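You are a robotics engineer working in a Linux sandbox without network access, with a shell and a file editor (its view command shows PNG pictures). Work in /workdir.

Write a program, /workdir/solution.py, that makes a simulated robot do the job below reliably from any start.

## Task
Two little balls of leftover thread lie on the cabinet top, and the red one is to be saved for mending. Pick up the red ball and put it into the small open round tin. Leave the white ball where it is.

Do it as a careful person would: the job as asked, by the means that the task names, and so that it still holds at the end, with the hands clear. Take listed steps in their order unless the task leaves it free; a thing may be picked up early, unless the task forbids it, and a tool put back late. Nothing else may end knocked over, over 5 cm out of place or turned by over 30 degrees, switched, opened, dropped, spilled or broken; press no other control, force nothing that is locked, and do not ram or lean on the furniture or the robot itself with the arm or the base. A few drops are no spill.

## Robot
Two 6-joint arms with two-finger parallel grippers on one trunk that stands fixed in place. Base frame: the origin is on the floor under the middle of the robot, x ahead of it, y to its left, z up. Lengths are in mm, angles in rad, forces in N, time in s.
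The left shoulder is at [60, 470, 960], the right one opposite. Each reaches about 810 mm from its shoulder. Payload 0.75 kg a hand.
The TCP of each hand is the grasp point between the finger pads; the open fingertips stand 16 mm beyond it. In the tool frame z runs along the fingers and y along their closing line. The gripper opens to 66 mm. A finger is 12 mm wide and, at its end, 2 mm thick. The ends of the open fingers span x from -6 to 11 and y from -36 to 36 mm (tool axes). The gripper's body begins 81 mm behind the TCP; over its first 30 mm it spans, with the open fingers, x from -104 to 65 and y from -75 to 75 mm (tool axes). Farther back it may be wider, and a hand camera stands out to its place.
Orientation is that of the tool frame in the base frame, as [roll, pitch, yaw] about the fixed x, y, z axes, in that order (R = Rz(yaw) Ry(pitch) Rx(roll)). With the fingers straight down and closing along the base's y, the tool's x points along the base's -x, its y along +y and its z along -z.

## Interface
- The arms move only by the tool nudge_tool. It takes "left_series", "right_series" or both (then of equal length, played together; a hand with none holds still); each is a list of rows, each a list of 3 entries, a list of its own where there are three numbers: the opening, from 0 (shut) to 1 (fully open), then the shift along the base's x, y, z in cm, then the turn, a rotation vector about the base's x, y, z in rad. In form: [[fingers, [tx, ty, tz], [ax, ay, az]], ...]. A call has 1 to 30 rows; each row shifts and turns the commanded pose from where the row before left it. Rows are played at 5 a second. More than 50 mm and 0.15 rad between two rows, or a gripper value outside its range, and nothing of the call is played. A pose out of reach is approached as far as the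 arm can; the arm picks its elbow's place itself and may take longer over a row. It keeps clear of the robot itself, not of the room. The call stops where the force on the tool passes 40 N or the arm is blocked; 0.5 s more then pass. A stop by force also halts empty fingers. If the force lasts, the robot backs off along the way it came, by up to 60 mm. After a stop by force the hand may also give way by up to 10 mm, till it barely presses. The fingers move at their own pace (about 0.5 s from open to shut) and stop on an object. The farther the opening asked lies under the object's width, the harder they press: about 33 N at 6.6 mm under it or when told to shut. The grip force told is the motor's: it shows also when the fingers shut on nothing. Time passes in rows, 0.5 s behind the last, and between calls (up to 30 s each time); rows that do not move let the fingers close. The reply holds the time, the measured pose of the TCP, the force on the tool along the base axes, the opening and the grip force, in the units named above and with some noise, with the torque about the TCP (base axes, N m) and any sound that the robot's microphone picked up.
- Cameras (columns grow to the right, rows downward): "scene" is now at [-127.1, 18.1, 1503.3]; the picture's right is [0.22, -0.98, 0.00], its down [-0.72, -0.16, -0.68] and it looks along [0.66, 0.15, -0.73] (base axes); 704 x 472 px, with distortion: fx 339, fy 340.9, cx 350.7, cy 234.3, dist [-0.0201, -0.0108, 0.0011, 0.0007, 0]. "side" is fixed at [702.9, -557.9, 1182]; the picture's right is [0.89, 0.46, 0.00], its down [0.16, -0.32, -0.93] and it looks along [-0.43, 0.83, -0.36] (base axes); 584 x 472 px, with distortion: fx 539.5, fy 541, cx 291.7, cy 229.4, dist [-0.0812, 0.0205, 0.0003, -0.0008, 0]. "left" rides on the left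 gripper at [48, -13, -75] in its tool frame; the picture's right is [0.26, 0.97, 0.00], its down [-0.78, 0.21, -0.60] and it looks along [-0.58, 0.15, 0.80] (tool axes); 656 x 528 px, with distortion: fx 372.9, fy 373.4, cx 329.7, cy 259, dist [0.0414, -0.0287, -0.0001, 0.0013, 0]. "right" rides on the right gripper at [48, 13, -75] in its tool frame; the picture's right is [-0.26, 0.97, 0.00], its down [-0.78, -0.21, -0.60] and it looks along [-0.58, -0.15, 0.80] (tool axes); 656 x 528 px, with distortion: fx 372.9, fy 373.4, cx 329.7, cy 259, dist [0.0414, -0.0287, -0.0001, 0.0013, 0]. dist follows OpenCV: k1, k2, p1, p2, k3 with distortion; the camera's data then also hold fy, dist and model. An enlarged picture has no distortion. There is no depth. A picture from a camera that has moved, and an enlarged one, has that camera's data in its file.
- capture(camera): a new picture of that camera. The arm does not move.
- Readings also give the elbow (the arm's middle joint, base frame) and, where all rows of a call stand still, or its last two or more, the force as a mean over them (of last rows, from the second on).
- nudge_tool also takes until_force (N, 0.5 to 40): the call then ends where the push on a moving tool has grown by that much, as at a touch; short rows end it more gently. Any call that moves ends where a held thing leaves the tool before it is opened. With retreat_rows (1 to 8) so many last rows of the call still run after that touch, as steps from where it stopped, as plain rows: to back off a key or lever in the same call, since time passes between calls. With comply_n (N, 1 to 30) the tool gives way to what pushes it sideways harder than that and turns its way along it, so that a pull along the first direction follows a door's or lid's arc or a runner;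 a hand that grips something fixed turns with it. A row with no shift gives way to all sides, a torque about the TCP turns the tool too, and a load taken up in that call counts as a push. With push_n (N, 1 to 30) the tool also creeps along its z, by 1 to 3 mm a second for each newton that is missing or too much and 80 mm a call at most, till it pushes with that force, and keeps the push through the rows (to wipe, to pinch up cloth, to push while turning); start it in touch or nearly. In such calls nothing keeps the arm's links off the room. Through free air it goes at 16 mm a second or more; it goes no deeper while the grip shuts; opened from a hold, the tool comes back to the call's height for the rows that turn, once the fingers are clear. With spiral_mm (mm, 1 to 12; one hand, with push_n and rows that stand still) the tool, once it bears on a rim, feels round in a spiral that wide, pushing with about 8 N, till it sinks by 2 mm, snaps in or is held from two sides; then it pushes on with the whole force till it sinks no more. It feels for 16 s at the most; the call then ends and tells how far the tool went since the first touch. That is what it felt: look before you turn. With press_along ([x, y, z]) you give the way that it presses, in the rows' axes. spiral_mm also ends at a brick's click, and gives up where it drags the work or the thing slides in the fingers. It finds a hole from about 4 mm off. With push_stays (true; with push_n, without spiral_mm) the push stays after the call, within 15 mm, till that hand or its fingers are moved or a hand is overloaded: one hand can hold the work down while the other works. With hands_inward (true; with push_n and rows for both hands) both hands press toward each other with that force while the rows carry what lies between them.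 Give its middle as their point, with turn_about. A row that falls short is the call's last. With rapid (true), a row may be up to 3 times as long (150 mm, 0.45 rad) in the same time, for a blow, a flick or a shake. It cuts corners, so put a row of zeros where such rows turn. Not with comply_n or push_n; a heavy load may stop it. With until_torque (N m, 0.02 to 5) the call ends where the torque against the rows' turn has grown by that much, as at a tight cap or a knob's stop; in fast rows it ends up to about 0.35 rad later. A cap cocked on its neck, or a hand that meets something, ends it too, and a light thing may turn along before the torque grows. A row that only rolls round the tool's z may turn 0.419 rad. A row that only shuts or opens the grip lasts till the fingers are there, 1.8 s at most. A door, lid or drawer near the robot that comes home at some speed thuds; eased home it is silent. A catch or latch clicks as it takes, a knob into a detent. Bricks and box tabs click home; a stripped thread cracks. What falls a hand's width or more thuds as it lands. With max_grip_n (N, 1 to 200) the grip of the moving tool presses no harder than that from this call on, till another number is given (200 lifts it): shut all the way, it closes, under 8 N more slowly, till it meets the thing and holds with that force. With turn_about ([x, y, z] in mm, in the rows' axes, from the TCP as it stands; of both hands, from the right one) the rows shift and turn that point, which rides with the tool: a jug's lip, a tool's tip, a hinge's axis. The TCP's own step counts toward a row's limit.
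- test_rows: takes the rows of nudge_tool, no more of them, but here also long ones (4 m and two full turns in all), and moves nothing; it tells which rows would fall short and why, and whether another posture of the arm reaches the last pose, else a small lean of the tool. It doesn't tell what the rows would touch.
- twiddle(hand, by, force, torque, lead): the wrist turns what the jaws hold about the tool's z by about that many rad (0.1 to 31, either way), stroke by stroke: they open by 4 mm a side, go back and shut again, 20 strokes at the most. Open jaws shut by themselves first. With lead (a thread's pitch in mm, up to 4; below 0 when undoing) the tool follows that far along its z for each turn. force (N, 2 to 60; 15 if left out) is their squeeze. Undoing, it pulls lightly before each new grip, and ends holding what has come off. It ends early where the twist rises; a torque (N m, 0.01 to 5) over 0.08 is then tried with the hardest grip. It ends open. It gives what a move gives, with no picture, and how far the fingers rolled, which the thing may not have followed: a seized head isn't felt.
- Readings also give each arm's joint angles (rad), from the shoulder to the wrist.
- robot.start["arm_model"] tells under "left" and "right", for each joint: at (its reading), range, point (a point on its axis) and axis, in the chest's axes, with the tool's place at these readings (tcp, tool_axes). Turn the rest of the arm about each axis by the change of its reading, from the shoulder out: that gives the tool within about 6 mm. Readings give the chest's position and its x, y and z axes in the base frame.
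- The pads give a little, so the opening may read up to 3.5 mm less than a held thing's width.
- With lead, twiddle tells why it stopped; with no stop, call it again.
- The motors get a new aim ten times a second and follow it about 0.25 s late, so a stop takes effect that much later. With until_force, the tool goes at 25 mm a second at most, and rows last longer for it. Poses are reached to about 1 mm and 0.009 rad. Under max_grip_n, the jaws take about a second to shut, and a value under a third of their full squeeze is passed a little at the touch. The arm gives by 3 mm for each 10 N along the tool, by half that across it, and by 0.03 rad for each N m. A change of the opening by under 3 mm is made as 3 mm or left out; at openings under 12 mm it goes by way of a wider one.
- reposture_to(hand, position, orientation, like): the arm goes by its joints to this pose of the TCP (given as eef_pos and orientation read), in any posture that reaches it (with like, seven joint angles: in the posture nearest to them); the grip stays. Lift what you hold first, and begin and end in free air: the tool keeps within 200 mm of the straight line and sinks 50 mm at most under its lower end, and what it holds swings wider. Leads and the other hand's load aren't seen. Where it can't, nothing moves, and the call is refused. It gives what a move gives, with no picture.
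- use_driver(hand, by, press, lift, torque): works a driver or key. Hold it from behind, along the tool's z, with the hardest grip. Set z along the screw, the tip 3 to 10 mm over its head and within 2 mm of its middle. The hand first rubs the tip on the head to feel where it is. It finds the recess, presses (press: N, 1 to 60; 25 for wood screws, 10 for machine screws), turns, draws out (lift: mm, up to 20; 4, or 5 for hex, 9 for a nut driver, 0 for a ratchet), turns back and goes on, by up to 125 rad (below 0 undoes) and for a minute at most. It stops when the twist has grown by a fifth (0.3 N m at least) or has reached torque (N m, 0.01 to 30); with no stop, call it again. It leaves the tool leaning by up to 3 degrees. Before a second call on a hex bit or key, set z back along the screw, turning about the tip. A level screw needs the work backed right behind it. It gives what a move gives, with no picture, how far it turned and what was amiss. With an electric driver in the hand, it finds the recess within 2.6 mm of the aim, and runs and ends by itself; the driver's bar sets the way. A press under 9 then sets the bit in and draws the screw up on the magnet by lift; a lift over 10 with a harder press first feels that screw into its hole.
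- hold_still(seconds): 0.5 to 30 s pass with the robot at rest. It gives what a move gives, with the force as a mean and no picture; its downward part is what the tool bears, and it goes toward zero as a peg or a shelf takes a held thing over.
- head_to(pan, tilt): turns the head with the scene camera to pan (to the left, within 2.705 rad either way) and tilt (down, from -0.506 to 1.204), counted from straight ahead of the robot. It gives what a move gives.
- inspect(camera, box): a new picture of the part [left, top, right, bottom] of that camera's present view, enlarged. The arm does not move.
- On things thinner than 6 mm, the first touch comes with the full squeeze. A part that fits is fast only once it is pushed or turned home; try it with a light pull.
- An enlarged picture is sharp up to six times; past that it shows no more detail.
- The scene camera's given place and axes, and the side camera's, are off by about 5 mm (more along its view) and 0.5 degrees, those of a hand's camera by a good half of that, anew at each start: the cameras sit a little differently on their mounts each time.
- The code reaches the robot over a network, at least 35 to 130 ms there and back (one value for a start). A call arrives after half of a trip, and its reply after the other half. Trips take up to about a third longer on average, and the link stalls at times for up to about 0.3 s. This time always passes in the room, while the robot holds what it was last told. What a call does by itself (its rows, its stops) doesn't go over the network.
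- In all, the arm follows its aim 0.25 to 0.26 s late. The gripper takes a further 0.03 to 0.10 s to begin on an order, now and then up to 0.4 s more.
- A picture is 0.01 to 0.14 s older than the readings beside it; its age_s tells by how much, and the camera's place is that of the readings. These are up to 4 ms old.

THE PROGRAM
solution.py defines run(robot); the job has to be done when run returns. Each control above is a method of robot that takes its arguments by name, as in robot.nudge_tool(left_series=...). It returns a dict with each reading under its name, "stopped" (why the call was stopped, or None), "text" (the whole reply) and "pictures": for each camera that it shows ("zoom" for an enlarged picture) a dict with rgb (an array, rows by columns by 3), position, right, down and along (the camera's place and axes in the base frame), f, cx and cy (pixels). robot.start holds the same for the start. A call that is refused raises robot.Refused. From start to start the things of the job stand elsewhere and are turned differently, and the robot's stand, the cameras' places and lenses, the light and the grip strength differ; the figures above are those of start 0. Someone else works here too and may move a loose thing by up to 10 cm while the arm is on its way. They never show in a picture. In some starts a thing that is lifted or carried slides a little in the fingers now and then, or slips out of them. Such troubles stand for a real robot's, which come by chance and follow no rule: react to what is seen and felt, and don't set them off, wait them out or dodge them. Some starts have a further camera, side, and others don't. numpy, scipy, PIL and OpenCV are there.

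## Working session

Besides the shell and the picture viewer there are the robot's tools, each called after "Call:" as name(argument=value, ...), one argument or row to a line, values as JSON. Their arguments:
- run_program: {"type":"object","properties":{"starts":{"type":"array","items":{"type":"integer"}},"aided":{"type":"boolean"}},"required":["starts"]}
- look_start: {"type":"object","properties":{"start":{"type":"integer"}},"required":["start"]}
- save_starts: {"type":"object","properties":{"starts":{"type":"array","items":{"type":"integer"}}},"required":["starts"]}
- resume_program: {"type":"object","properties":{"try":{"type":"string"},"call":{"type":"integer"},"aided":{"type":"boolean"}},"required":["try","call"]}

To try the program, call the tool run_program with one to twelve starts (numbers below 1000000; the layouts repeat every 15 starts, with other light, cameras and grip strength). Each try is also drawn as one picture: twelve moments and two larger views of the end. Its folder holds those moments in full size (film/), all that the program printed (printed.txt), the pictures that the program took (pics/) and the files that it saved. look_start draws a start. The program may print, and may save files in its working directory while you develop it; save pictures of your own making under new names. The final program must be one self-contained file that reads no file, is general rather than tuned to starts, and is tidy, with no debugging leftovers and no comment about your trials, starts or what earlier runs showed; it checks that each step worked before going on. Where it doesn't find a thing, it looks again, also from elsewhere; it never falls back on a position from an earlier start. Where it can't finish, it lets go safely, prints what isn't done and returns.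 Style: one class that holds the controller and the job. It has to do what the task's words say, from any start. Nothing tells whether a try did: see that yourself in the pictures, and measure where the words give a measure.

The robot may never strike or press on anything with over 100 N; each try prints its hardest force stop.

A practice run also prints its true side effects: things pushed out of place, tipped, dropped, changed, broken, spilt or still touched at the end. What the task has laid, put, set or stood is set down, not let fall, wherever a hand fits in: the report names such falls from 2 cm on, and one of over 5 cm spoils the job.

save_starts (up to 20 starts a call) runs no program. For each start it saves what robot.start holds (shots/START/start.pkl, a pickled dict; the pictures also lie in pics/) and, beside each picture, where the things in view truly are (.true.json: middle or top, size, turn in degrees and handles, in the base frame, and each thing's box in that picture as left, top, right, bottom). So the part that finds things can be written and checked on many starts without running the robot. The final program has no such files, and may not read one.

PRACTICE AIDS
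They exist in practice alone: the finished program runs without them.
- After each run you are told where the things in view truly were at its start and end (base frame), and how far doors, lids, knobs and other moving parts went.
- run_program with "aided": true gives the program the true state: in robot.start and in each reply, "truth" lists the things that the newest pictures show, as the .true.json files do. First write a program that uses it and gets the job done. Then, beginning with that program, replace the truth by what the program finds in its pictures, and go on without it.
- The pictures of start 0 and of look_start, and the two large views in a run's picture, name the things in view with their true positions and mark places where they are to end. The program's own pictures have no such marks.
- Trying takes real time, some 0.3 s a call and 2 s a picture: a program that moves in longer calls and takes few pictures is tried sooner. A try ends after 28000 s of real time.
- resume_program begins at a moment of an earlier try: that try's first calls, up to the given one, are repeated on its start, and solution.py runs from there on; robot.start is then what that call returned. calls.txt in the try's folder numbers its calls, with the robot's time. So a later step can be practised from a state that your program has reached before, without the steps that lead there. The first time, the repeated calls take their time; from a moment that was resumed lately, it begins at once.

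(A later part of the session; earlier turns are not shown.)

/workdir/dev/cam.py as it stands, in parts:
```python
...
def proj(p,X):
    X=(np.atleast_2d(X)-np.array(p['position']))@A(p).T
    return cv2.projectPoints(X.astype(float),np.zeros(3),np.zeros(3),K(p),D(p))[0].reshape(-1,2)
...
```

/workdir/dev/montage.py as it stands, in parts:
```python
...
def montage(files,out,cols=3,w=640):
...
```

Call:
run_program(
  starts=[8,0,6],
  aided=true,
)

```text
start 8: the program ran to its end; ended at 145 s after 117 calls; force stops 0; side effects: none; picture: runs/006_start8/film.png
truly, at the start (base frame, mm): thread tangle middle [297.0, -128.0, 779.0], turned 108.0 degrees; snap tin top [363.0, 103.0, 776.0], turned -158.0 degrees; snap tin middle [363.0, 103.0, 792.0], turned -158.0 degrees; thread tangle middle [533.0, -160.0, 779.0], turned -90.0 degrees; pattern binder middle [500.0, 410.0, 903.0], turned -90.0 degrees; pattern binder middle [550.0, 410.0, 913.0], turned -90.0 degrees; file box middle [520.0, 410.0, 872.0], turned -90.0 degrees; pattern binder middle [600.0, 410.0, 948.0], turned -90.0 degrees
truly, at the end (base frame, mm): thread tangle middle [297.0, -128.0, 779.0], turned 108.0 degrees; snap tin top [363.0, 103.0, 776.0], turned -158.0 degrees; pattern binder middle [500.0, 410.0, 903.0], turned -90.0 degrees; pattern binder middle [550.0, 410.0, 913.0], turned -90.0 degrees; file box middle [520.0, 410.0, 872.0], turned -90.0 degrees; snap tin middle [363.0, 103.0, 792.0], turned -158.0 degrees; pattern binder middle [600.0, 410.0, 948.0], turned -90.0 degrees
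r [-1.8  0.8 -0.3] mrad [-1.1  1.2 -4.5]
small    d [ 1.8  2.  -1.7] err [ 0.1  0.7 -1. ] mrad [ 5.1 -3.1  3.8]
small    d [ 2.6 -0.4 -2.5] err [-1.1 -0.9  0.7] mrad [ 1.4 -0.8  2.9]
go       d [ 33.4 -34.5 -72.4] err [-1.6 -3.5  1.4] mrad [-9.9  0.1 -5.7]
fix      d [ 1.6  3.5 -1.4] err [-0.3  1.4 -1.1] mrad [ 2.9 -2.7  1.7]
small    d [-2.8 -2.5 -1.6] err [ 0.9 -1.3  1.8] mrad [ 3.7  0.8 -5.6]
small    d [2.5 0.2 2.9] err [-0.8  0.2 -1.9] mrad [-2.8  4.8  2.6]
small    d [2.1 1.8 2.2] err [ 1.8  0.3 -0.6] mrad [-6.6 -0.9 -2.6]
go       d [-114.9   -1.2   82.2] err [2.4 1.2 1.2] mrad [-12.9 -23.    1.8]
fix      d [-2.4 -1.2 -1.2] err [-0.7  1.6  2.6] mrad [ 6.9  0.9 -0.9]
small    d [-0.7 -0.2 -3.8] err [ 0.2 -0.3  0.7] mrad [-0.1  1.7 -0.9]
small    d [-1.4  0.4 -5.5] err [ 1.1 -0.8  2.6] mrad [-3.  2. -2.]
small    d [-1.1  5.5 -4.7] err [ 0.2 -0.8 -3.5] mrad [-3.5 -2.   0. ]
go       d [ 77.1   3.1 -83.5] err [-3.8 -2.  -1.2] mrad [ 2.  31.1 10.5]
fix      d [3.8 2.  1.2] err [ 1.1  0.2 -1.1] mrad [-4.6 -0.7  4.1]
go       d [ 41.5 -32.7  84.3] err [-0.5  2.5 -1.8] mrad [-13.9  -8.   -7.1]
fix      d [ 0.5 -2.5  1.8] err [1.4 1.1 3. ] mrad [ 2.7 -7.8 -0.4]
go       d [-109.5   88.6 -110. ] err [-3.2 -4.3 -1.7] mrad [-1.1  9.6 -0.6]
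fix      d [3.2 4.3 1.7] err [ 0.7 -1.1 -0.7] mrad [-7.6  1.  -0.5]
go       d [-40.7 -95.7  70.4] err [0.4 4.5 5.4] mrad [  4.4 -11.2   2.5]
fix      d [-0.4 -4.5 -5.4] err [-0.1 -0.5  1.6] mrad [ 0.7 -6.6 -1.6]
go       d [124.8  92.2   3.5] err [ 3.3  0.1 -8.4] mrad [-7.9 16.3  2.6]
fix      d [-3.3 -0.1  8.4] err [ 1.  -0.5 -0. ] mrad [ 4.6 -2.1  3. ]
go       d [-134.6   42.    -8. ] err [-1.6 -2.9  0.3] mrad [-7.6 -6.6 -1.1]
fix      d [ 1.6  2.9 -0.3] err [ 0.4  1.8 -0.4] mrad [ 0.6  3.8 -1.8]
go       d [  -7.4 -141.5   17.9] err [0.  3.3 8.3] mrad [11.5 -8.1  0.9]
fix      d [-0.  -3.3 -8.3] err [-2.3 -1.9 -2.1] mrad [-6.6  2.9 -0. ]
go       d [ 22.7  60.2 -66.9] err [-0.  -2.  -2.7] mrad [ 0.6 19.7 -2.8]
fix      d [0.  2.  2.7] err [3.  1.8 2.6] mrad [ 9.  -3.3  8. ]
go       d [-21.4 -62.2   3.6] err [-2.7  0.9  2.7] mrad [-14.1 -14.2  -0.1]
fix      d [ 2.7 -0.9 -2.7] err [-0.7  0.8  0.8] mrad [ -1.9  -1.4 -10.4]
go       d [155.1 111.1  61.6] err [ 0.7 -3.  -9.8] mrad [-13.2  18.2  11.3]
fix      d [-0.7  3.   9.8] err [ 2.8  1.9 -0.3] mrad [ 3.4 -6.4  0.1]
go       d [-175.  -155.3   43. ] err [-1.2 -0.3 13.4] mrad [17.3 -1.3 -2.3]
go       d [ -18.8 -229.7   36.6] err [-0.8  3.1  4.5] mrad [15.8 -2.5 -2.3]

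start 0: the program ran to its end; ended at 142 s after 117 calls; force stops 0; side effects: none; picture: runs/006_start0/film.png
truly, at the start (base frame, mm): thread tangle middle [562.0, -55.0, 779.0], turned 164.0 degrees; snap tin top [565.0, 150.0, 776.0], turned 10.0 degrees; snap tin middle [565.0, 150.0, 792.0], turned 10.0 degrees; pattern binder middle [550.0, 460.0, 903.0], turned -90.0 degrees; pattern binder middle [600.0, 460.0, 913.0], turned -90.0 degrees; file box middle [570.0, 460.0, 872.0], turned -90.0 degrees; pattern binder middle [650.0, 460.0, 948.0], turned -90.0 degrees
truly, at the end (base frame, mm): thread tangle middle [562.0, -55.0, 779.0], turned 164.0 degrees; snap tin top [565.0, 150.0, 776.0], turned 10.0 degrees; pattern binder middle [550.0, 460.0, 903.0], turned -90.0 degrees; pattern binder middle [600.0, 460.0, 913.0], turned -90.0 degrees; file box middle [570.0, 460.0, 872.0], turned -90.0 degrees
 -0.2] mrad [ 3.1 -3.3  0.9]
small    d [-0.4  2.4 -1.8] err [-0.5 -1.5  0. ] mrad [-1.1  1.2 -1.5]
small    d [ 3.2  1.8 -3.5] err [-0.1  0.9 -0.8] mrad [-1.1  1.2 -1.5]
go       d [ 32.4 -36.3 -70.9] err [-1.6 -0.9 -0.2] mrad [-4.9 -0.2  4.1]
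fix      d [1.6 0.9 0.2] err [-0.1 -0.3  1.2] mrad [ 1.2 -3.3 -2.1]
small    d [-3.  -0.8 -3.9] err [ 0.1 -2.3 -0.4] mrad [ 1.2  2.  -1.3]
small    d [3.3 1.2 5.1] err [-0.5  0.3  0.7] mrad [ 2.2 -0.8 -1.3]
small    d [ 1.8  1.7 -0.4] err [0.8 1.5 0.1] mrad [-2.3  0.7  0.2]
go       d [-113.9   -2.4   81.5] err [2.9 2.4 0.9] mrad [-14.8 -21.8   3.8]
fix      d [-2.9 -2.4 -0.9] err [-0.1 -0.1  0.3] mrad [-0.9  2.8 -1.9]
small    d [-1.3  1.5 -1.5] err [-0.  -0.3 -1.4] mrad [-0.9  2.8 -1.9]
small    d [-1.2  0.4 -3.4] err [-1.1 -1.2  2.4] mrad [-0.2  0.7 -2.9]
small    d [ 1.1  5.9 -4.5] err [-0.6 -2.4 -1.7] mrad [-1.3 -0.2  4.1]
go       d [ 77.9   4.7 -85.3] err [ 0.4 -0.2 -2.4] mrad [-2.6 36.3  8.4]
fix      d [-0.4  0.2  2.4] err [-0.5  0.2  1.8] mrad [ 7.7 -4.4  8.5]
go       d [ 43.1 -32.7  81.4] err [-0.5  4.1  0.1] mrad [-18.8  -8.   -8.2]
fix      d [ 0.5 -4.1 -0.1] err [ 1.  -0.3 -0.5] mrad [ 3.6 -4.8 -3.2]
go       d [-109.1   90.  -106.5] err [-2.1 -4.9 -0.7] mrad [-3.7  8.4  3.6]
fix      d [2.1 4.9 0.7] err [ 0.   0.4 -0.5] mrad [-5.   4.4  0.7]
go       d [-40.  -97.2  70.2] err [0.7 3.8 4.6] mrad [  5.2 -18.2  -0.4]
fix      d [-0.7 -3.8 -4.6] err [-0.3  1.3  2.2] mrad [ 3.4 -3.3  1.5]
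go       d [125.   90.4   2.9] err [ 0.5 -0.5 -8.9] mrad [-9.8 12.7  1.4]
fix      d [-0.5  0.5  8.9] err [ 1.4 -0.3  3.2] mrad [ 7.7 -3.3  2.3]
go       d [-135.    41.8  -11.2] err [ 0.5 -0.7  0.4] mrad [-8.3 -3.7 -6.1]
fix      d [-0.5  0.7 -0.4] err [-0.8 -0.1 -0.8] mrad [-1.   2.3  2.6]
go       d [  -6.2 -139.6   18.3] err [-0.2 -0.5  6. ] mrad [ 8.6 -8.9  2.7]
fix      d [ 0.2  0.5 -6. ] err [ 0.  -1.1 -3. ] mrad [-6.6  7.  -3. ]
go       d [ 20.4  59.4 -66. ] err [-0.2 -1.5  0.4] mrad [ 4.9 14.2  0.1]
fix      d [ 0.2  1.5 -0.4] err [ 0.5  2.8 -0.7] mrad [ 3.9  2.9 -1.9]
go       d [-18.9 -63.2   6.9] err [-1.6 -2.   4. ] mrad [-15.1 -14.3   2.9]
fix      d [ 1.6  2.  -4. ] err [-0.  -1.  -4.5] mrad [-14.1   1.9  -3.9]
go       d [154.4 112.9  66.9] err [ 0.8  4.3 -4.3] mrad [ 4.5 12.4 15.1]
fix      d [-0.8 -4.3  4.3] err [ 2.4  0.  -1.3] mrad [ 0.4  2.1 -2.5]
go       d [-174.6 -153.4   44. ] err [-1.   0.4 12.3] mrad [15.4  1.  -4.4]
go       d [ -19.  -230.4   37.7] err [ 1.3 -2.4  9.4] mrad [15.2 -9.5  4.6]

start 6: the program ran to its end; ended at 144 s after 117 calls; force stops 0; side effects: none; picture: runs/006_start6/film.png
truly, at the start (base frame, mm): thread tangle middle [248.0, -11.0, 779.0], turned 110.0 degrees; snap tin top [349.0, -24.0, 776.0], turned 39.0 degrees; snap tin middle [349.0, -24.0, 792.0], turned 39.0 degrees; thread tangle middle [383.0, -160.0, 779.0], turned -90.0 degrees; pattern binder middle [450.0, 410.0, 903.0], turned -90.0 degrees; pattern binder middle [500.0, 410.0, 913.0], turned -90.0 degrees; file box middle [470.0, 410.0, 872.0], turned -90.0 degrees; pattern binder middle [550.0, 410.0, 948.0], turned -90.0 degrees
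truly, at the end (base frame, mm): thread tangle middle [248.0, -11.0, 779.0], turned 110.0 degrees; snap tin top [349.0, -24.0, 776.0], turned 39.0 degrees; pattern binder middle [450.0, 410.0, 903.0], turned -90.0 degrees; pattern binder middle [500.0, 410.0, 913.0], turned -90.0 degrees; file box middle [470.0, 410.0, 872.0], turned -90.0 degrees; pattern binder middle [550.0, 410.0, 948.0], turned -90.0 degrees; thread tangle middle [383.0, -160.0, 779.0], turned -90.0 degrees; snap tin middle [349.0, -24.0, 792.0], turned 39.0 degrees
 -1. ] err [-0.8 -0.3  0.5] mrad [0.4 2.2 0.4]
small    d [ 0.8  3.1 -2.5] err [0.7 0.4 0.2] mrad [ 1.9 -6.5 -0.3]
small    d [ 2.  -0.1 -3.7] err [-0.8  0.  -0.5] mrad [ 0.2  0.9 -1.1]
go       d [ 33.1 -35.4 -71.2] err [-1.3 -1.8 -2.5] mrad [-5.6  1.7 -0.9]
fix      d [1.3 1.8 2.5] err [-0.   0.   0.9] mrad [-3.1  0.4 -1.2]
small    d [-3.1 -1.1 -3.6] err [ 0.8 -0.7  1. ] mrad [ 1.2  2.  -1.3]
small    d [ 2.6 -0.4  3.7] err [-1.4  0.8 -0.4] mrad [ 3.3 -3.6 -1.3]
small    d [2.7 1.2 0.7] err [ 1.3 -0.5  0.7] mrad [-1.9  5.1 -4.1]
go       d [-114.4   -0.4   80.9] err [2.  2.3 2.5] mrad [-12.7 -22.1   8.8]
fix      d [-2.  -2.3 -2.5] err [-0.8  1.3  1.1] mrad [-4.7  5.2 -3. ]
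small    d [-0.6  0.1 -2.3] err [ 0.4 -0.7 -0.6] mrad [1.9 1.5 0.1]
small    d [-1.6  0.8 -4.2] err [ 0.5 -1.3  1.1] mrad [ 3.5 -2.7  2.1]
small    d [-0.5  6.  -3.2] err [-1.1 -0.2 -2.8] mrad [-5.7 -3.7 -5. ]
go       d [ 78.4   2.5 -84.2] err [-2.3 -2.7 -1. ] mrad [-4.1 35.  13.8]
fix      d [2.3 2.7 1. ] err [1.7 0.1 1.1] mrad [ 7.8 -1.6  6.2]
go       d [ 40.9 -32.6  82.1] err [ 0.1  4.5 -0.6] mrad [-24.6  -9.1  -5.5]
fix      d [-0.1 -4.5  0.6] err [ 0.6 -0.3 -1. ] mrad [ 1.6  2.2 -8.7]
go       d [-108.7   90.  -106. ] err [-0.4 -4.8 -3.1] mrad [2.4 6.8 3. ]
fix      d [0.4 4.8 3.1] err [-0.2  0.7  2.3] mrad [1.9 1.1 3.2]
go       d [-39.8 -97.5  67.4] err [-0.1  1.3  6.4] mrad [ -2.1 -16.    1.3]
fix      d [ 0.1 -1.3 -6.4] err [ 0.8 -0.7 -1.2] mrad [-6.9  6.5 -0.7]
go       d [123.9  92.4   6.3] err [ 0.2  1.3 -6.6] mrad [1.7 8.5 3. ]
fix      d [-0.2 -1.3  6.6] err [0.7 1.1 4.1] mrad [ 7.2 -1.4  0.3]
go       d [-134.3   40.4  -12.1] err [-1.5 -1.5 -2.3] mrad [-13.   -4.8  -6.5]
fix      d [1.5 1.5 2.3] err [-0.2  1.4  1.1] mrad [ 7.  -1.8  1.7]
go       d [  -6.8 -141.1   16.4] err [ 1.3 -0.9  7.4] mrad [ 6.7 -1.1  4.6]
fix      d [-1.3  0.9 -7.4] err [ 1.4 -0.7 -3.7] mrad [-5.1  5.3 -2.9]
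go       d [ 19.   59.  -65.3] err [-1.8  0.5 -2.2] mrad [ 6.4 11.4 -2. ]
fix      d [ 1.8 -0.5  2.2] err [-0.   0.  -0.3] mrad [-5.4  6.1  5.6]
go       d [-18.4 -60.4   6.5] err [-0.8 -0.7  4.9] mrad [ -7.8 -20.8  -7.8]
fix      d [ 0.8  0.7 -4.9] err [-0.3 -1.2 -3.2] mrad [-12.1   2.9   3.2]
go       d [154.7 113.1  65.6] err [ 1.3  3.2 -6.1] mrad [ 4.  11.3 12.5]
fix      d [-1.3 -3.2  6.1] err [ 1.2 -0.5 -2. ] mrad [-5.3  7.9 -1.3]
go       d [-173.4 -152.9   44.7] err [ 0.6  0.6 13.5] mrad [18.4 -5.6  4.7]
go       d [ -20.6 -230.6   36.5] err [-3.5  0.7  7.7] mrad [17.4 -1.2 -0.3]
```

```bash
cd /workdir && ls . dev runs && cat dev/base.py && cat dev/cam.py && cat dev/kin.py
```

```text
.:
dev
pics
runs
shots
solution.py
start0

dev:
a1.py
a2.py
a3.py
a4.py
a5.py
a6.py
a7.py
base.py
cam.py
camt.pkl
fing.py
kin.py
m1.png
m2.png
manh.py
montage.py
tinfit.py

runs:
002_start0
003_start0
004_start0
004_start4
006_start0
006_start6
006_start8
import numpy as np, cv2, pickle
from scipy.spatial.transform import Rotation as Rot
np.set_printoptions(precision=1,suppress=True,linewidth=200)
DOWN=np.diag([-1.,1,-1])
IDX=[0,1,3,4,5,6]
PLAY=np.array([2,22,8,2,4,2])*1e-3
def ori(yaw,lean,spin=0): return Rot.from_euler('ZY',[yaw,-lean]).as_matrix()@DOWN@Rot.from_euler('z',spin).as_matrix()
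def turn(A,B): return Rot.from_matrix(B@A.T).as_rotvec()
class C:
    def __init__(s,robot):
        s.robot=robot; s.r=robot.start; s.lag={h:np.zeros(6) for h in('left','right')}; s.log=[]; s.moves=[]
        s.m={}
        for h in s.lag:
            m=robot.start['arm_model'][h]; A=np.array(s.r['chest axes']).T; c=np.array(s.r['chest position'])
            s.m[h]=(np.array(m['at'])[IDX],np.array(m['point'])[IDX]@A.T+c,np.array(m['axis'])[IDX]@A.T,A@m['tcp']+c,Rot.from_matrix(A@np.array(m['tool_axes']).T).as_matrix())
    def pose(s,h): return np.array(s.r[h+'_eef_pos']),Rot.from_euler('xyz',s.r[h+'_orientation']).as_matrix()
    def q(s,h): return np.array(s.r[h+'_joint angles'])[IDX]
    def fk(s,h,q):
        at,pt,ax,tcp,R0=s.m[h]; R=np.eye(3); t=np.zeros(3); P=[];Ax=[]
        for M,p,a in zip(Rot.from_rotvec(ax*(q-at)[:,None]).as_matrix(),pt,ax):
            P.append(R@p+t); Ax.append(R@a); t=t+R@(p-M@p); R=R@M
        X=R@tcp+t; return X,R@R0,np.vstack([np.cross(Ax,X-np.array(P)).T,np.array(Ax).T])
    def ik(s,h,P,R,q):
        for _ in range(30):
            p,r,J=s.fk(h,q); d=np.linalg.solve(J,np.r_[P-p,turn(r,R)]); q=q+d*min(1,.3/(np.abs(d).max()+1e-12))
            if np.abs(d).max()<1e-5: break
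        return q
    def go(s,h,P,R,g=1.,step=30,tag='go',tail=1,**kw):
        P=np.array(P,float); p0,R0=s.pose(h); q=s.ik(h,p0,R0,s.q(h)); d=P-p0; w=turn(R0,R)
        n=int(max(1,np.ceil(np.linalg.norm(d)/step),np.ceil(np.linalg.norm(w)/.11)))
        lag=s.lag[h].copy(); aims=[q+lag]
        for k in range(1,n+1):
            qn=s.ik(h,p0+d*k/n,Rot.from_rotvec(w*k/n).as_matrix()@R0,q)
            lag=np.clip(lag+(qn-q)*PLAY/.001,-PLAY,PLAY)
            if k==1: aims.append(q+lag)
            q=qn; aims.append(q+lag)
        s.lag[h]=lag; poses=[s.fk(h,a)[:2] for a in aims]; rows=[]
        for (a,A),(b,B) in zip(poses,poses[1:]):
            w=turn(A,B); m=int(max(1,np.ceil(np.linalg.norm(b-a)/48),np.ceil(np.linalg.norm(w)/.145)))
            rows+=[[g,list((b-a)/m/10),list(w/m)]]*m
        rows+=[[g,[0,0,0],[0,0,0]]]*tail
        for i in range(0,len(rows),30):
            s.r=s.robot.nudge_tool(**{h+'_series':rows[i:i+30]},**kw)
            if s.r['stopped']: print('STOP',s.r['stopped']); break
        p,r=s.pose(h); s.moves.append((tag,h,P,R,{k:v for k,v in s.r.items() if k!='pictures'}))
        print(f'{tag:8s} d',d,'err',p-P,'mrad',turn(R,r)*1000)
    def shot(s,name,c):
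        r=s.robot.capture(camera=c); s.log.append((name,c,r['pictures'][c],{**{k:v for k,v in s.r.items() if k!='pictures'},'truth':r.get('truth')})); return r['pictures'][c]
    def save(s): pickle.dump((s.log,s.moves,s.robot.start['arm_model']),open('log.pkl','wb'))
import numpy as np, cv2
from scipy.spatial.transform import Rotation as Rot
def K(p): return np.array([[p['f'],0,p['cx']],[0,p.get('fy',p['f']),p['cy']],[0,0,1.]])
def D(p): return np.array(p.get('dist',np.zeros(5)),float)
def A(p): return np.array([p['right'],p['down'],p['along']],float)
def proj(p,X):
    X=(np.atleast_2d(X)-np.array(p['position']))@A(p).T
    return cv2.projectPoints(X.astype(float),np.zeros(3),np.zeros(3),K(p),D(p))[0].reshape(-1,2)
def ray(p,uv):
    n=cv2.undistortPoints(np.array(uv,float).reshape(-1,1,2),K(p),D(p)).reshape(-1,2)
    d=np.c_[n,np.ones(len(n))]@A(p); return d/np.linalg.norm(d,axis=1,keepdims=True)
def onz(p,uv,z):
    d=ray(p,uv); c=np.array(p['position']); return c+d*((z-c[2])/d[:,2:3])
def pose(r,h): return np.array(r[h+'_eef_pos'],float), Rot.from_euler('xyz',r[h+'_orientation']).as_matrix()
import numpy as np
from scipy.spatial.transform import Rotation as Rot
class Kin:
    def __init__(s,m,chest=(0,0,960),axes=np.eye(3)):
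        s.idx=[0,1,3,4,5,6]; A=np.array(axes).T; c=np.array(chest,float)
        s.at=np.array(m['at'])[s.idx]; s.pt=np.array(m['point'])[s.idx]@A.T+c; ax=np.array(m['axis'])[s.idx]@A.T; s.ax=ax/np.linalg.norm(ax,axis=1,keepdims=True)
        s.tcp=A@np.array(m['tcp'])+c; s.R=Rot.from_matrix(A@np.array(m['tool_axes']).T).as_matrix()
    def fk(s,q):
        R=np.eye(3); t=np.zeros(3); pts=[];axs=[]
        for i in range(6):
            p=R@s.pt[i]+t; a=R@s.ax[i]; pts.append(p); axs.append(a)
            M=Rot.from_rotvec(a*(q[i]-s.at[i])).as_matrix(); R=M@R; t=M@(t-p)+p
        P=R@s.tcp+t
        J=np.array([np.r_[np.cross(a,P-p),a] for p,a in zip(pts,axs)]).T
        return P,R@s.R,J
    def ik(s,P,R,q):
        q=np.array(q,float)
        for _ in range(20):
            p,r,J=s.fk(q); e=np.r_[P-p,Rot.from_matrix(R@r.T).as_rotvec()]
            q+=np.linalg.solve(J,e)
        return q
```

```bash
cd /workdir && cat dev/fing.py && cat dev/tinfit.py && cat dev/manh.py && diff dev/base.py solution.py
```

```text
import pickle,sys; sys.path.insert(0,'dev')
from cam import *; from montage import montage
from scipy.optimize import least_squares
from scipy.ndimage import map_coordinates
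import scipy.sparse as sp
np.set_printoptions(precision=2,suppress=True,linewidth=200)
V=[]
for s in range(35):
    d=pickle.load(open(f'shots/{s}/start.pkl','rb'))
    for h in('left','right'):
        p=d['pictures'][h]; P,R=pose(d,h)
        im=cv2.undistort(p['rgb'],K(p),D(p)).astype(np.float32)
        V.append(dict(s=s,h=h,im=im,L=np.log(im+12),K=K(p),A=A(p)@R,c=R.T@(p['position']-P)))
def pr(v,X):
    x=(X@v['A'].T-v['A']@v['c'])@v['K'].T; return x[...,:2]/x[...,2:]
# name: endpoints
M=np.array([[0,0,16],[10.3,0,16],[-15.6,3.8,-14],[10.3,1.5,16],[15.5,14.7,-14],[15.5,3.8,-14],[2.5,2.3,-2],[-7,5,-24],[7.5,5,-24]],float)
ED=[(0,1),(0,2),(3,4),(1,5),(6,7),(6,8)]
f=np.linspace(.12,.88,10)[:,None]
def pts(M,t):
    P=[];T=[]
    for sg in(-1,1):
        m=M*[1,sg,1]+[0,33*sg,0]
        for a,b in ED: P.append(m[a]+f*(m[b]-m[a])); T.append(np.tile(m[b]-m[a],(len(f),1)))
    return np.vstack(P)-t,np.vstack(T)
def normals(v,P,T):
    u=pr(v,P); n=pr(v,P+T*.01)-u; n/=np.linalg.norm(n,axis=1,keepdims=True); return u,n[:,::-1]*[1,-1]
def samp(L,u): 
    sh=u.shape[:-1]; return cv2.remap(L,u.reshape(-1,u.shape[-2],2).astype(np.float32),None,cv2.INTER_LINEAR,borderMode=cv2.BORDER_REPLICATE).reshape(sh+(3,))
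g=np.arange(-9,9.1,1.); G=np.stack(np.meshgrid(g,g,g),-1).reshape(-1,3)
for v in V:
    P,T=pts(M,0); u,n=normals(v,P,T); L=cv2.GaussianBlur(v['L'],(0,0),2.5)
    U=pr(v,P[None]-G[:,None]); sc=np.sqrt(np.linalg.norm(samp(L,U+3*n)-samp(L,U-3*n),axis=-1)).mean(1)
    v['t']=G[sc.argmax()].copy(); v['L1']=cv2.GaussianBlur(v['L'],(0,0),1.)
M0=M.copy()
for it,rad in enumerate((9,7,5,4,3,3)):
    for v in V:
        P,T=pts(M,v['t']); u,n=normals(v,P,T); o=np.arange(-rad,rad+.1,.25)
        U=u[:,None]+o[None,:,None]*n[:,None]; Li=v['im']; Li=cv2.GaussianBlur(Li,(0,0),1.)
        gr=np.linalg.norm(samp(Li,U+n[:,None])-samp(Li,U-n[:,None]),axis=-1); k=gr.argmax(1)
        v['obs']=u+o[k][:,None]*n; v['n']=n; v['w']=np.minimum(gr.max(1)/10,1)*((k>0)&(k<len(o)-1))
    def res(x):
        m=x[:27].reshape(9,3); ts=x[27:].reshape(-1,3); r=[]
        for v,t in zip(V,ts): r.append(((pr(v,pts(m,t)[0])-v['obs'])*v['n']).sum(1)*v['w'])
        w=np.full((9,3),.05); w[[0,1,3],2]=30; w[[2,4,5,7,8],2]=30
        return np.r_[np.concatenate(r),((m-M0)*w).ravel(),ts.ravel()/3]
    n=len(V); N=120; S=sp.lil_matrix((n*N+27+3*n,27+3*n)); S[:n*N+27,:27]=1
    for i in range(n): S[i*N:(i+1)*N,27+3*i:30+3*i]=1; S[n*N+27+3*i:n*N+30+3*i,27+3*i:30+3*i]=1
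    o=least_squares(res,np.r_[M.ravel(),np.concatenate([v['t'] for v in V])],jac_sparsity=S,loss='soft_l1',f_scale=1.,max_nfev=15)
    M=o.x[:27].reshape(9,3); ts=o.x[27:].reshape(-1,3)
    for v,t in zip(V,ts): v['t']=t
    print(it,'med res',np.median(np.abs(o.fun[:n*N])).round(2),'mean t',ts.mean(0),'sd',ts.std(0),'max',np.abs(ts).max(0))
print(M); print('left mean',ts[0::2].mean(0),'right',ts[1::2].mean(0))
pickle.dump({(v['s'],v['h']):v['t'] for v in V},open('dev/camt.pkl','wb'))
ims=[]
for v in V[:12]:
    im=(255*(v['im']/255)**.6).astype(np.uint8)[...,::-1].copy()
    for u in pr(v,pts(M,v['t'])[0]): cv2.circle(im,(int(round(u[0])),int(round(u[1]))),1,(0,0,255),-1)
    ims.append(im[110:380,60:620])
montage(ims,'dev/m1.png',3,560)
import pickle,sys; sys.path.insert(0,'dev')
from cam import *; from montage import montage
np.set_printoptions(precision=1,suppress=True,linewidth=200)
camt=pickle.load(open('dev/camt.pkl','rb'))
def samp(L,u):
    sh=u.shape[:-1]; return cv2.remap(L,u.reshape(-1,u.shape[-2],2).astype(np.float32),None,cv2.INTER_LINEAR,borderMode=cv2.BORDER_REPLICATE).reshape(sh)
a=np.linspace(0,2*np.pi,64,endpoint=False); ring=np.c_[np.cos(a),np.sin(a),0*a]
ims=[]
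for d,s,tin in(('runs/004_start0',0,(565,150,812)),('runs/004_start4',4,(416,-60,812))):
    log,moves,am=pickle.load(open(d+'/log.pkl','rb'))
    for name,h,p,r in log:
        P,R=pose(r,h); c=p['position']+R@camt[s,h]
        im=cv2.undistort(p['rgb'],K(p),D(p)); L=np.log(im.astype(np.float32).mean(2)+8)
        def pr(X):
            x=(X-c)@A(p).T@K(p).T; return x[...,:2]/x[...,2:]
        best=np.array(tin,float)
        for step,n,eps,bl in((2,7,1.5,1.5),(.6,5,1,1.),(.2,5,.7,.8)):
            g=np.arange(-n,n+1)*step; ray=(best-c)/abs(best[2]-c[2])
            G=np.stack(np.meshgrid(g,g,g),-1).reshape(-1,3); G=best+G*[1,1,0]+2*G[:,2:]*ray
            B=cv2.GaussianBlur(L,(0,0),bl)
            f=lambda rad: samp(B,pr(G[:,None]+ring*rad))
            sc=(np.tanh((f(27+eps)-f(27-eps))*2)+np.tanh((f(30-eps)-f(30+eps))*2)).mean(1)
            best=G[sc.argmax()]
        sh=np.array([60,470 if h=='left' else -470]); v=np.array(tin[:2])-sh; v=v/np.linalg.norm(v); e=best-tin
        print(s,f'{name:5s}','radial %.1f tang %.1f z %.1f'%(e[:2]@v,e[:2]@[-v[1],v[0]],e[2]),'score',sc.max().round(2))
        im=im[...,::-1].copy()
        for rad in(27,30):
            for u in pr(best+ring*rad): cv2.circle(im,(int(round(u[0])),int(round(u[1]))),1,(0,0,255),-1)
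        ims.append(im[:330,130:530])
montage([ims[i] for i in(0,1,3,9,12,15,16,18,25,28)],'dev/m1.png',5,380)
import pickle,sys; sys.path.insert(0,'dev')
from cam import *
from scipy.optimize import least_squares
np.set_printoptions(precision=0,suppress=True,linewidth=200)
lsd=cv2.createLineSegmentDetector()
def rot_err(p,r,h):
    P,R=pose(r,h)
    im=cv2.undistort(p['rgb'],K(p),D(p)); g=cv2.cvtColor((255*(im/255)**.6).astype(np.uint8),cv2.COLOR_RGB2GRAY)
    m=np.zeros(g.shape,np.uint8); q=dict(p); q['dist']=np.zeros(5); gap=r[h+'_finger_gap']/2
    for sg in(-1,1):
        F=np.array([[x,sg*(gap+y),z] for x,y,z in[(-7,-5,20),(14,-5,20),(14,7,20),(-35,-3,-45),(30,0,-35),(30,35,-35),(-35,35,-45),(-35,0,-70)]])
        cv2.fillConvexPoly(m,cv2.convexHull(proj(q,P+F@R.T).astype(np.int32)),1)
    m[:6]=m[-6:]=1; m[:,:6]=m[:,-6:]=1
    S=lsd.detect(g)[0].reshape(-1,2,2); ln=np.linalg.norm(S[:,0]-S[:,1],axis=1); mid=S.mean(1).astype(int)
    k=(ln>35)&(m[mid[:,1].clip(0,527),mid[:,0].clip(0,655)]==0); S=S[k]; ln=ln[k]
    if len(S)<3: return None
    n=np.cross(ray(q,S[:,0]),ray(q,S[:,1])); n/=np.linalg.norm(n,axis=1,keepdims=True)
    gg=np.arange(-.15,.151,.015); W=np.stack(np.meshgrid(gg,gg,gg),-1).reshape(-1,3)
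    e=np.abs(np.einsum('wij,nj->wni',Rot.from_rotvec(W).as_matrix(),n)).min(2)
    w0=W[((np.exp(-(e/.015)**2)*ln).sum(1)-20*np.linalg.norm(W,axis=1)).argmax()]
    f=lambda w: np.r_[np.abs(Rot.from_rotvec(w).apply(n)).min(1)*np.sqrt(ln/50)/.004,w*3]
    o=least_squares(f,w0,loss='cauchy'); sd=np.sqrt(np.diag(np.linalg.inv(o.jac.T@o.jac)))
    return o.x*1000,R.T@o.x*1000,sd*1000,len(S)
if __name__=='__main__':
    for d in('runs/004_start0','runs/004_start4'):
        log,moves,am=pickle.load(open(d+'/log.pkl','rb'))
        for name,h,p,r in [log[i] for i in (0,1,3,4,9,10,11,12,13)]: print(d[-6:],name,'J6',r[h+'_joint angles'][6],rot_err(p,r,h))
    for name,h,p,r in pickle.load(open('runs/003_start0/log.pkl','rb'))[:6:2]: print(name,rot_err(p,r,h))
    for s in(0,1,2,3,4,5,15,16,17,30):
        d=pickle.load(open(f'shots/{s}/start.pkl','rb'))
        for h in('left','right'): print(s,h,'J6',d[h+'_joint angles'][6],rot_err(d['pictures'][h],d,h))
49a50,69
> def run(robot):
>     c=C(robot); rng=np.random.default_rng(1)
>     park={'left':(230,330,1080),'right':(230,-330,1080)}
>     for h,sg in(('left',1),('right',-1)): c.go(h,park[h],ori(-0.69*sg,0))
>     c.shot('scene','scene')
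>     for h,sg in(('left',1),('right',-1)):
>         c.go(h,(250,100*sg,1030),ori(-0.69*sg,0))
>         for i in range(14):
>             P=np.array([rng.uniform(260,430),rng.uniform(-90,90),rng.uniform(900,1030)])
>             v=P[:2]-(60,470*sg); hd=np.arctan2(v[1],v[0]); r=np.linalg.norm(v)
>             lean=max(0,np.arcsin(np.clip((r-520)/200,0,.8)))+rng.uniform(0,.15)
>             sp=rng.uniform(-.3,.3)+hd*rng.uniform(0.3,1)
>             R=ori(hd,lean,sp)
>             c.go(h,P,R); c.go(h,P,R,tag='fix')
>             if i<4:
>                 for k in range(3):
>                     P=P+rng.uniform(-5,5,3); c.go(h,P,R,tag='small')
>             c.shot('cal',h)
>         c.go(h,(250,100*sg,1030),ori(-0.69*sg,0)); c.go(h,park[h],ori(-0.69*sg,0))
>     c.save()
```

```bash
cd /workdir && cat > dev/a8.py <<'EOF'
import pickle,sys; sys.path.insert(0,'dev')
from cam import *; from montage import montage
np.set_printoptions(precision=1,suppress=True,linewidth=200)
log,moves,am=pickle.load(open('runs/006_start8/log.pkl','rb'))
print(len(log)); 
for t in log[3][3]['truth']: print(t)
ims=[]
for name,c,p,r in log[:29:2][:12]:
    im=p['rgb'][...,::-1].copy()
    for t in r['truth']:
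        if 'box' in t and t['box']:
            b=[int(round(x)) for x in t['box']]; cv2.rectangle(im,b[:2],b[2:],(0,255,0),1)
        X=t.get('centre',t.get('top'))
        u=proj(p,X)[0]; 
        if np.abs(u).max()<2000: cv2.circle(im,(int(u[0]),int(u[1])),3,(0,0,255),-1)
    ims.append(cv2.resize(im,(656,528)))
montage(ims,'dev/m1.png',4,480)
EOF
python3 dev/a8.py
```

```text
29
{'name': 'thread tangle', 'centre': [297.0, -128.0, 779.0], 'size': [28.0, 24.0, 15.0], 'yaw': 108.0, 'tilt': 0, 'foot_top_z': [772.0, 787.0]}
{'name': 'snap tin', 'top': [363.0, 103.0, 776.0], 'size': [40.0, 40.0], 'yaw': -158.0}
{'name': 'snap tin', 'centre': [363.0, 103.0, 792.0], 'size': [60.0, 60.0, 40.0], 'yaw': -158.0, 'tilt': 0, 'foot_top_z': [772.0, 812.0]}
{'name': 'thread tangle', 'centre': [533.0, -160.0, 779.0], 'size': [28.0, 24.0, 15.0], 'yaw': -90.0, 'tilt': 0, 'foot_top_z': [772.0, 787.0]}
```

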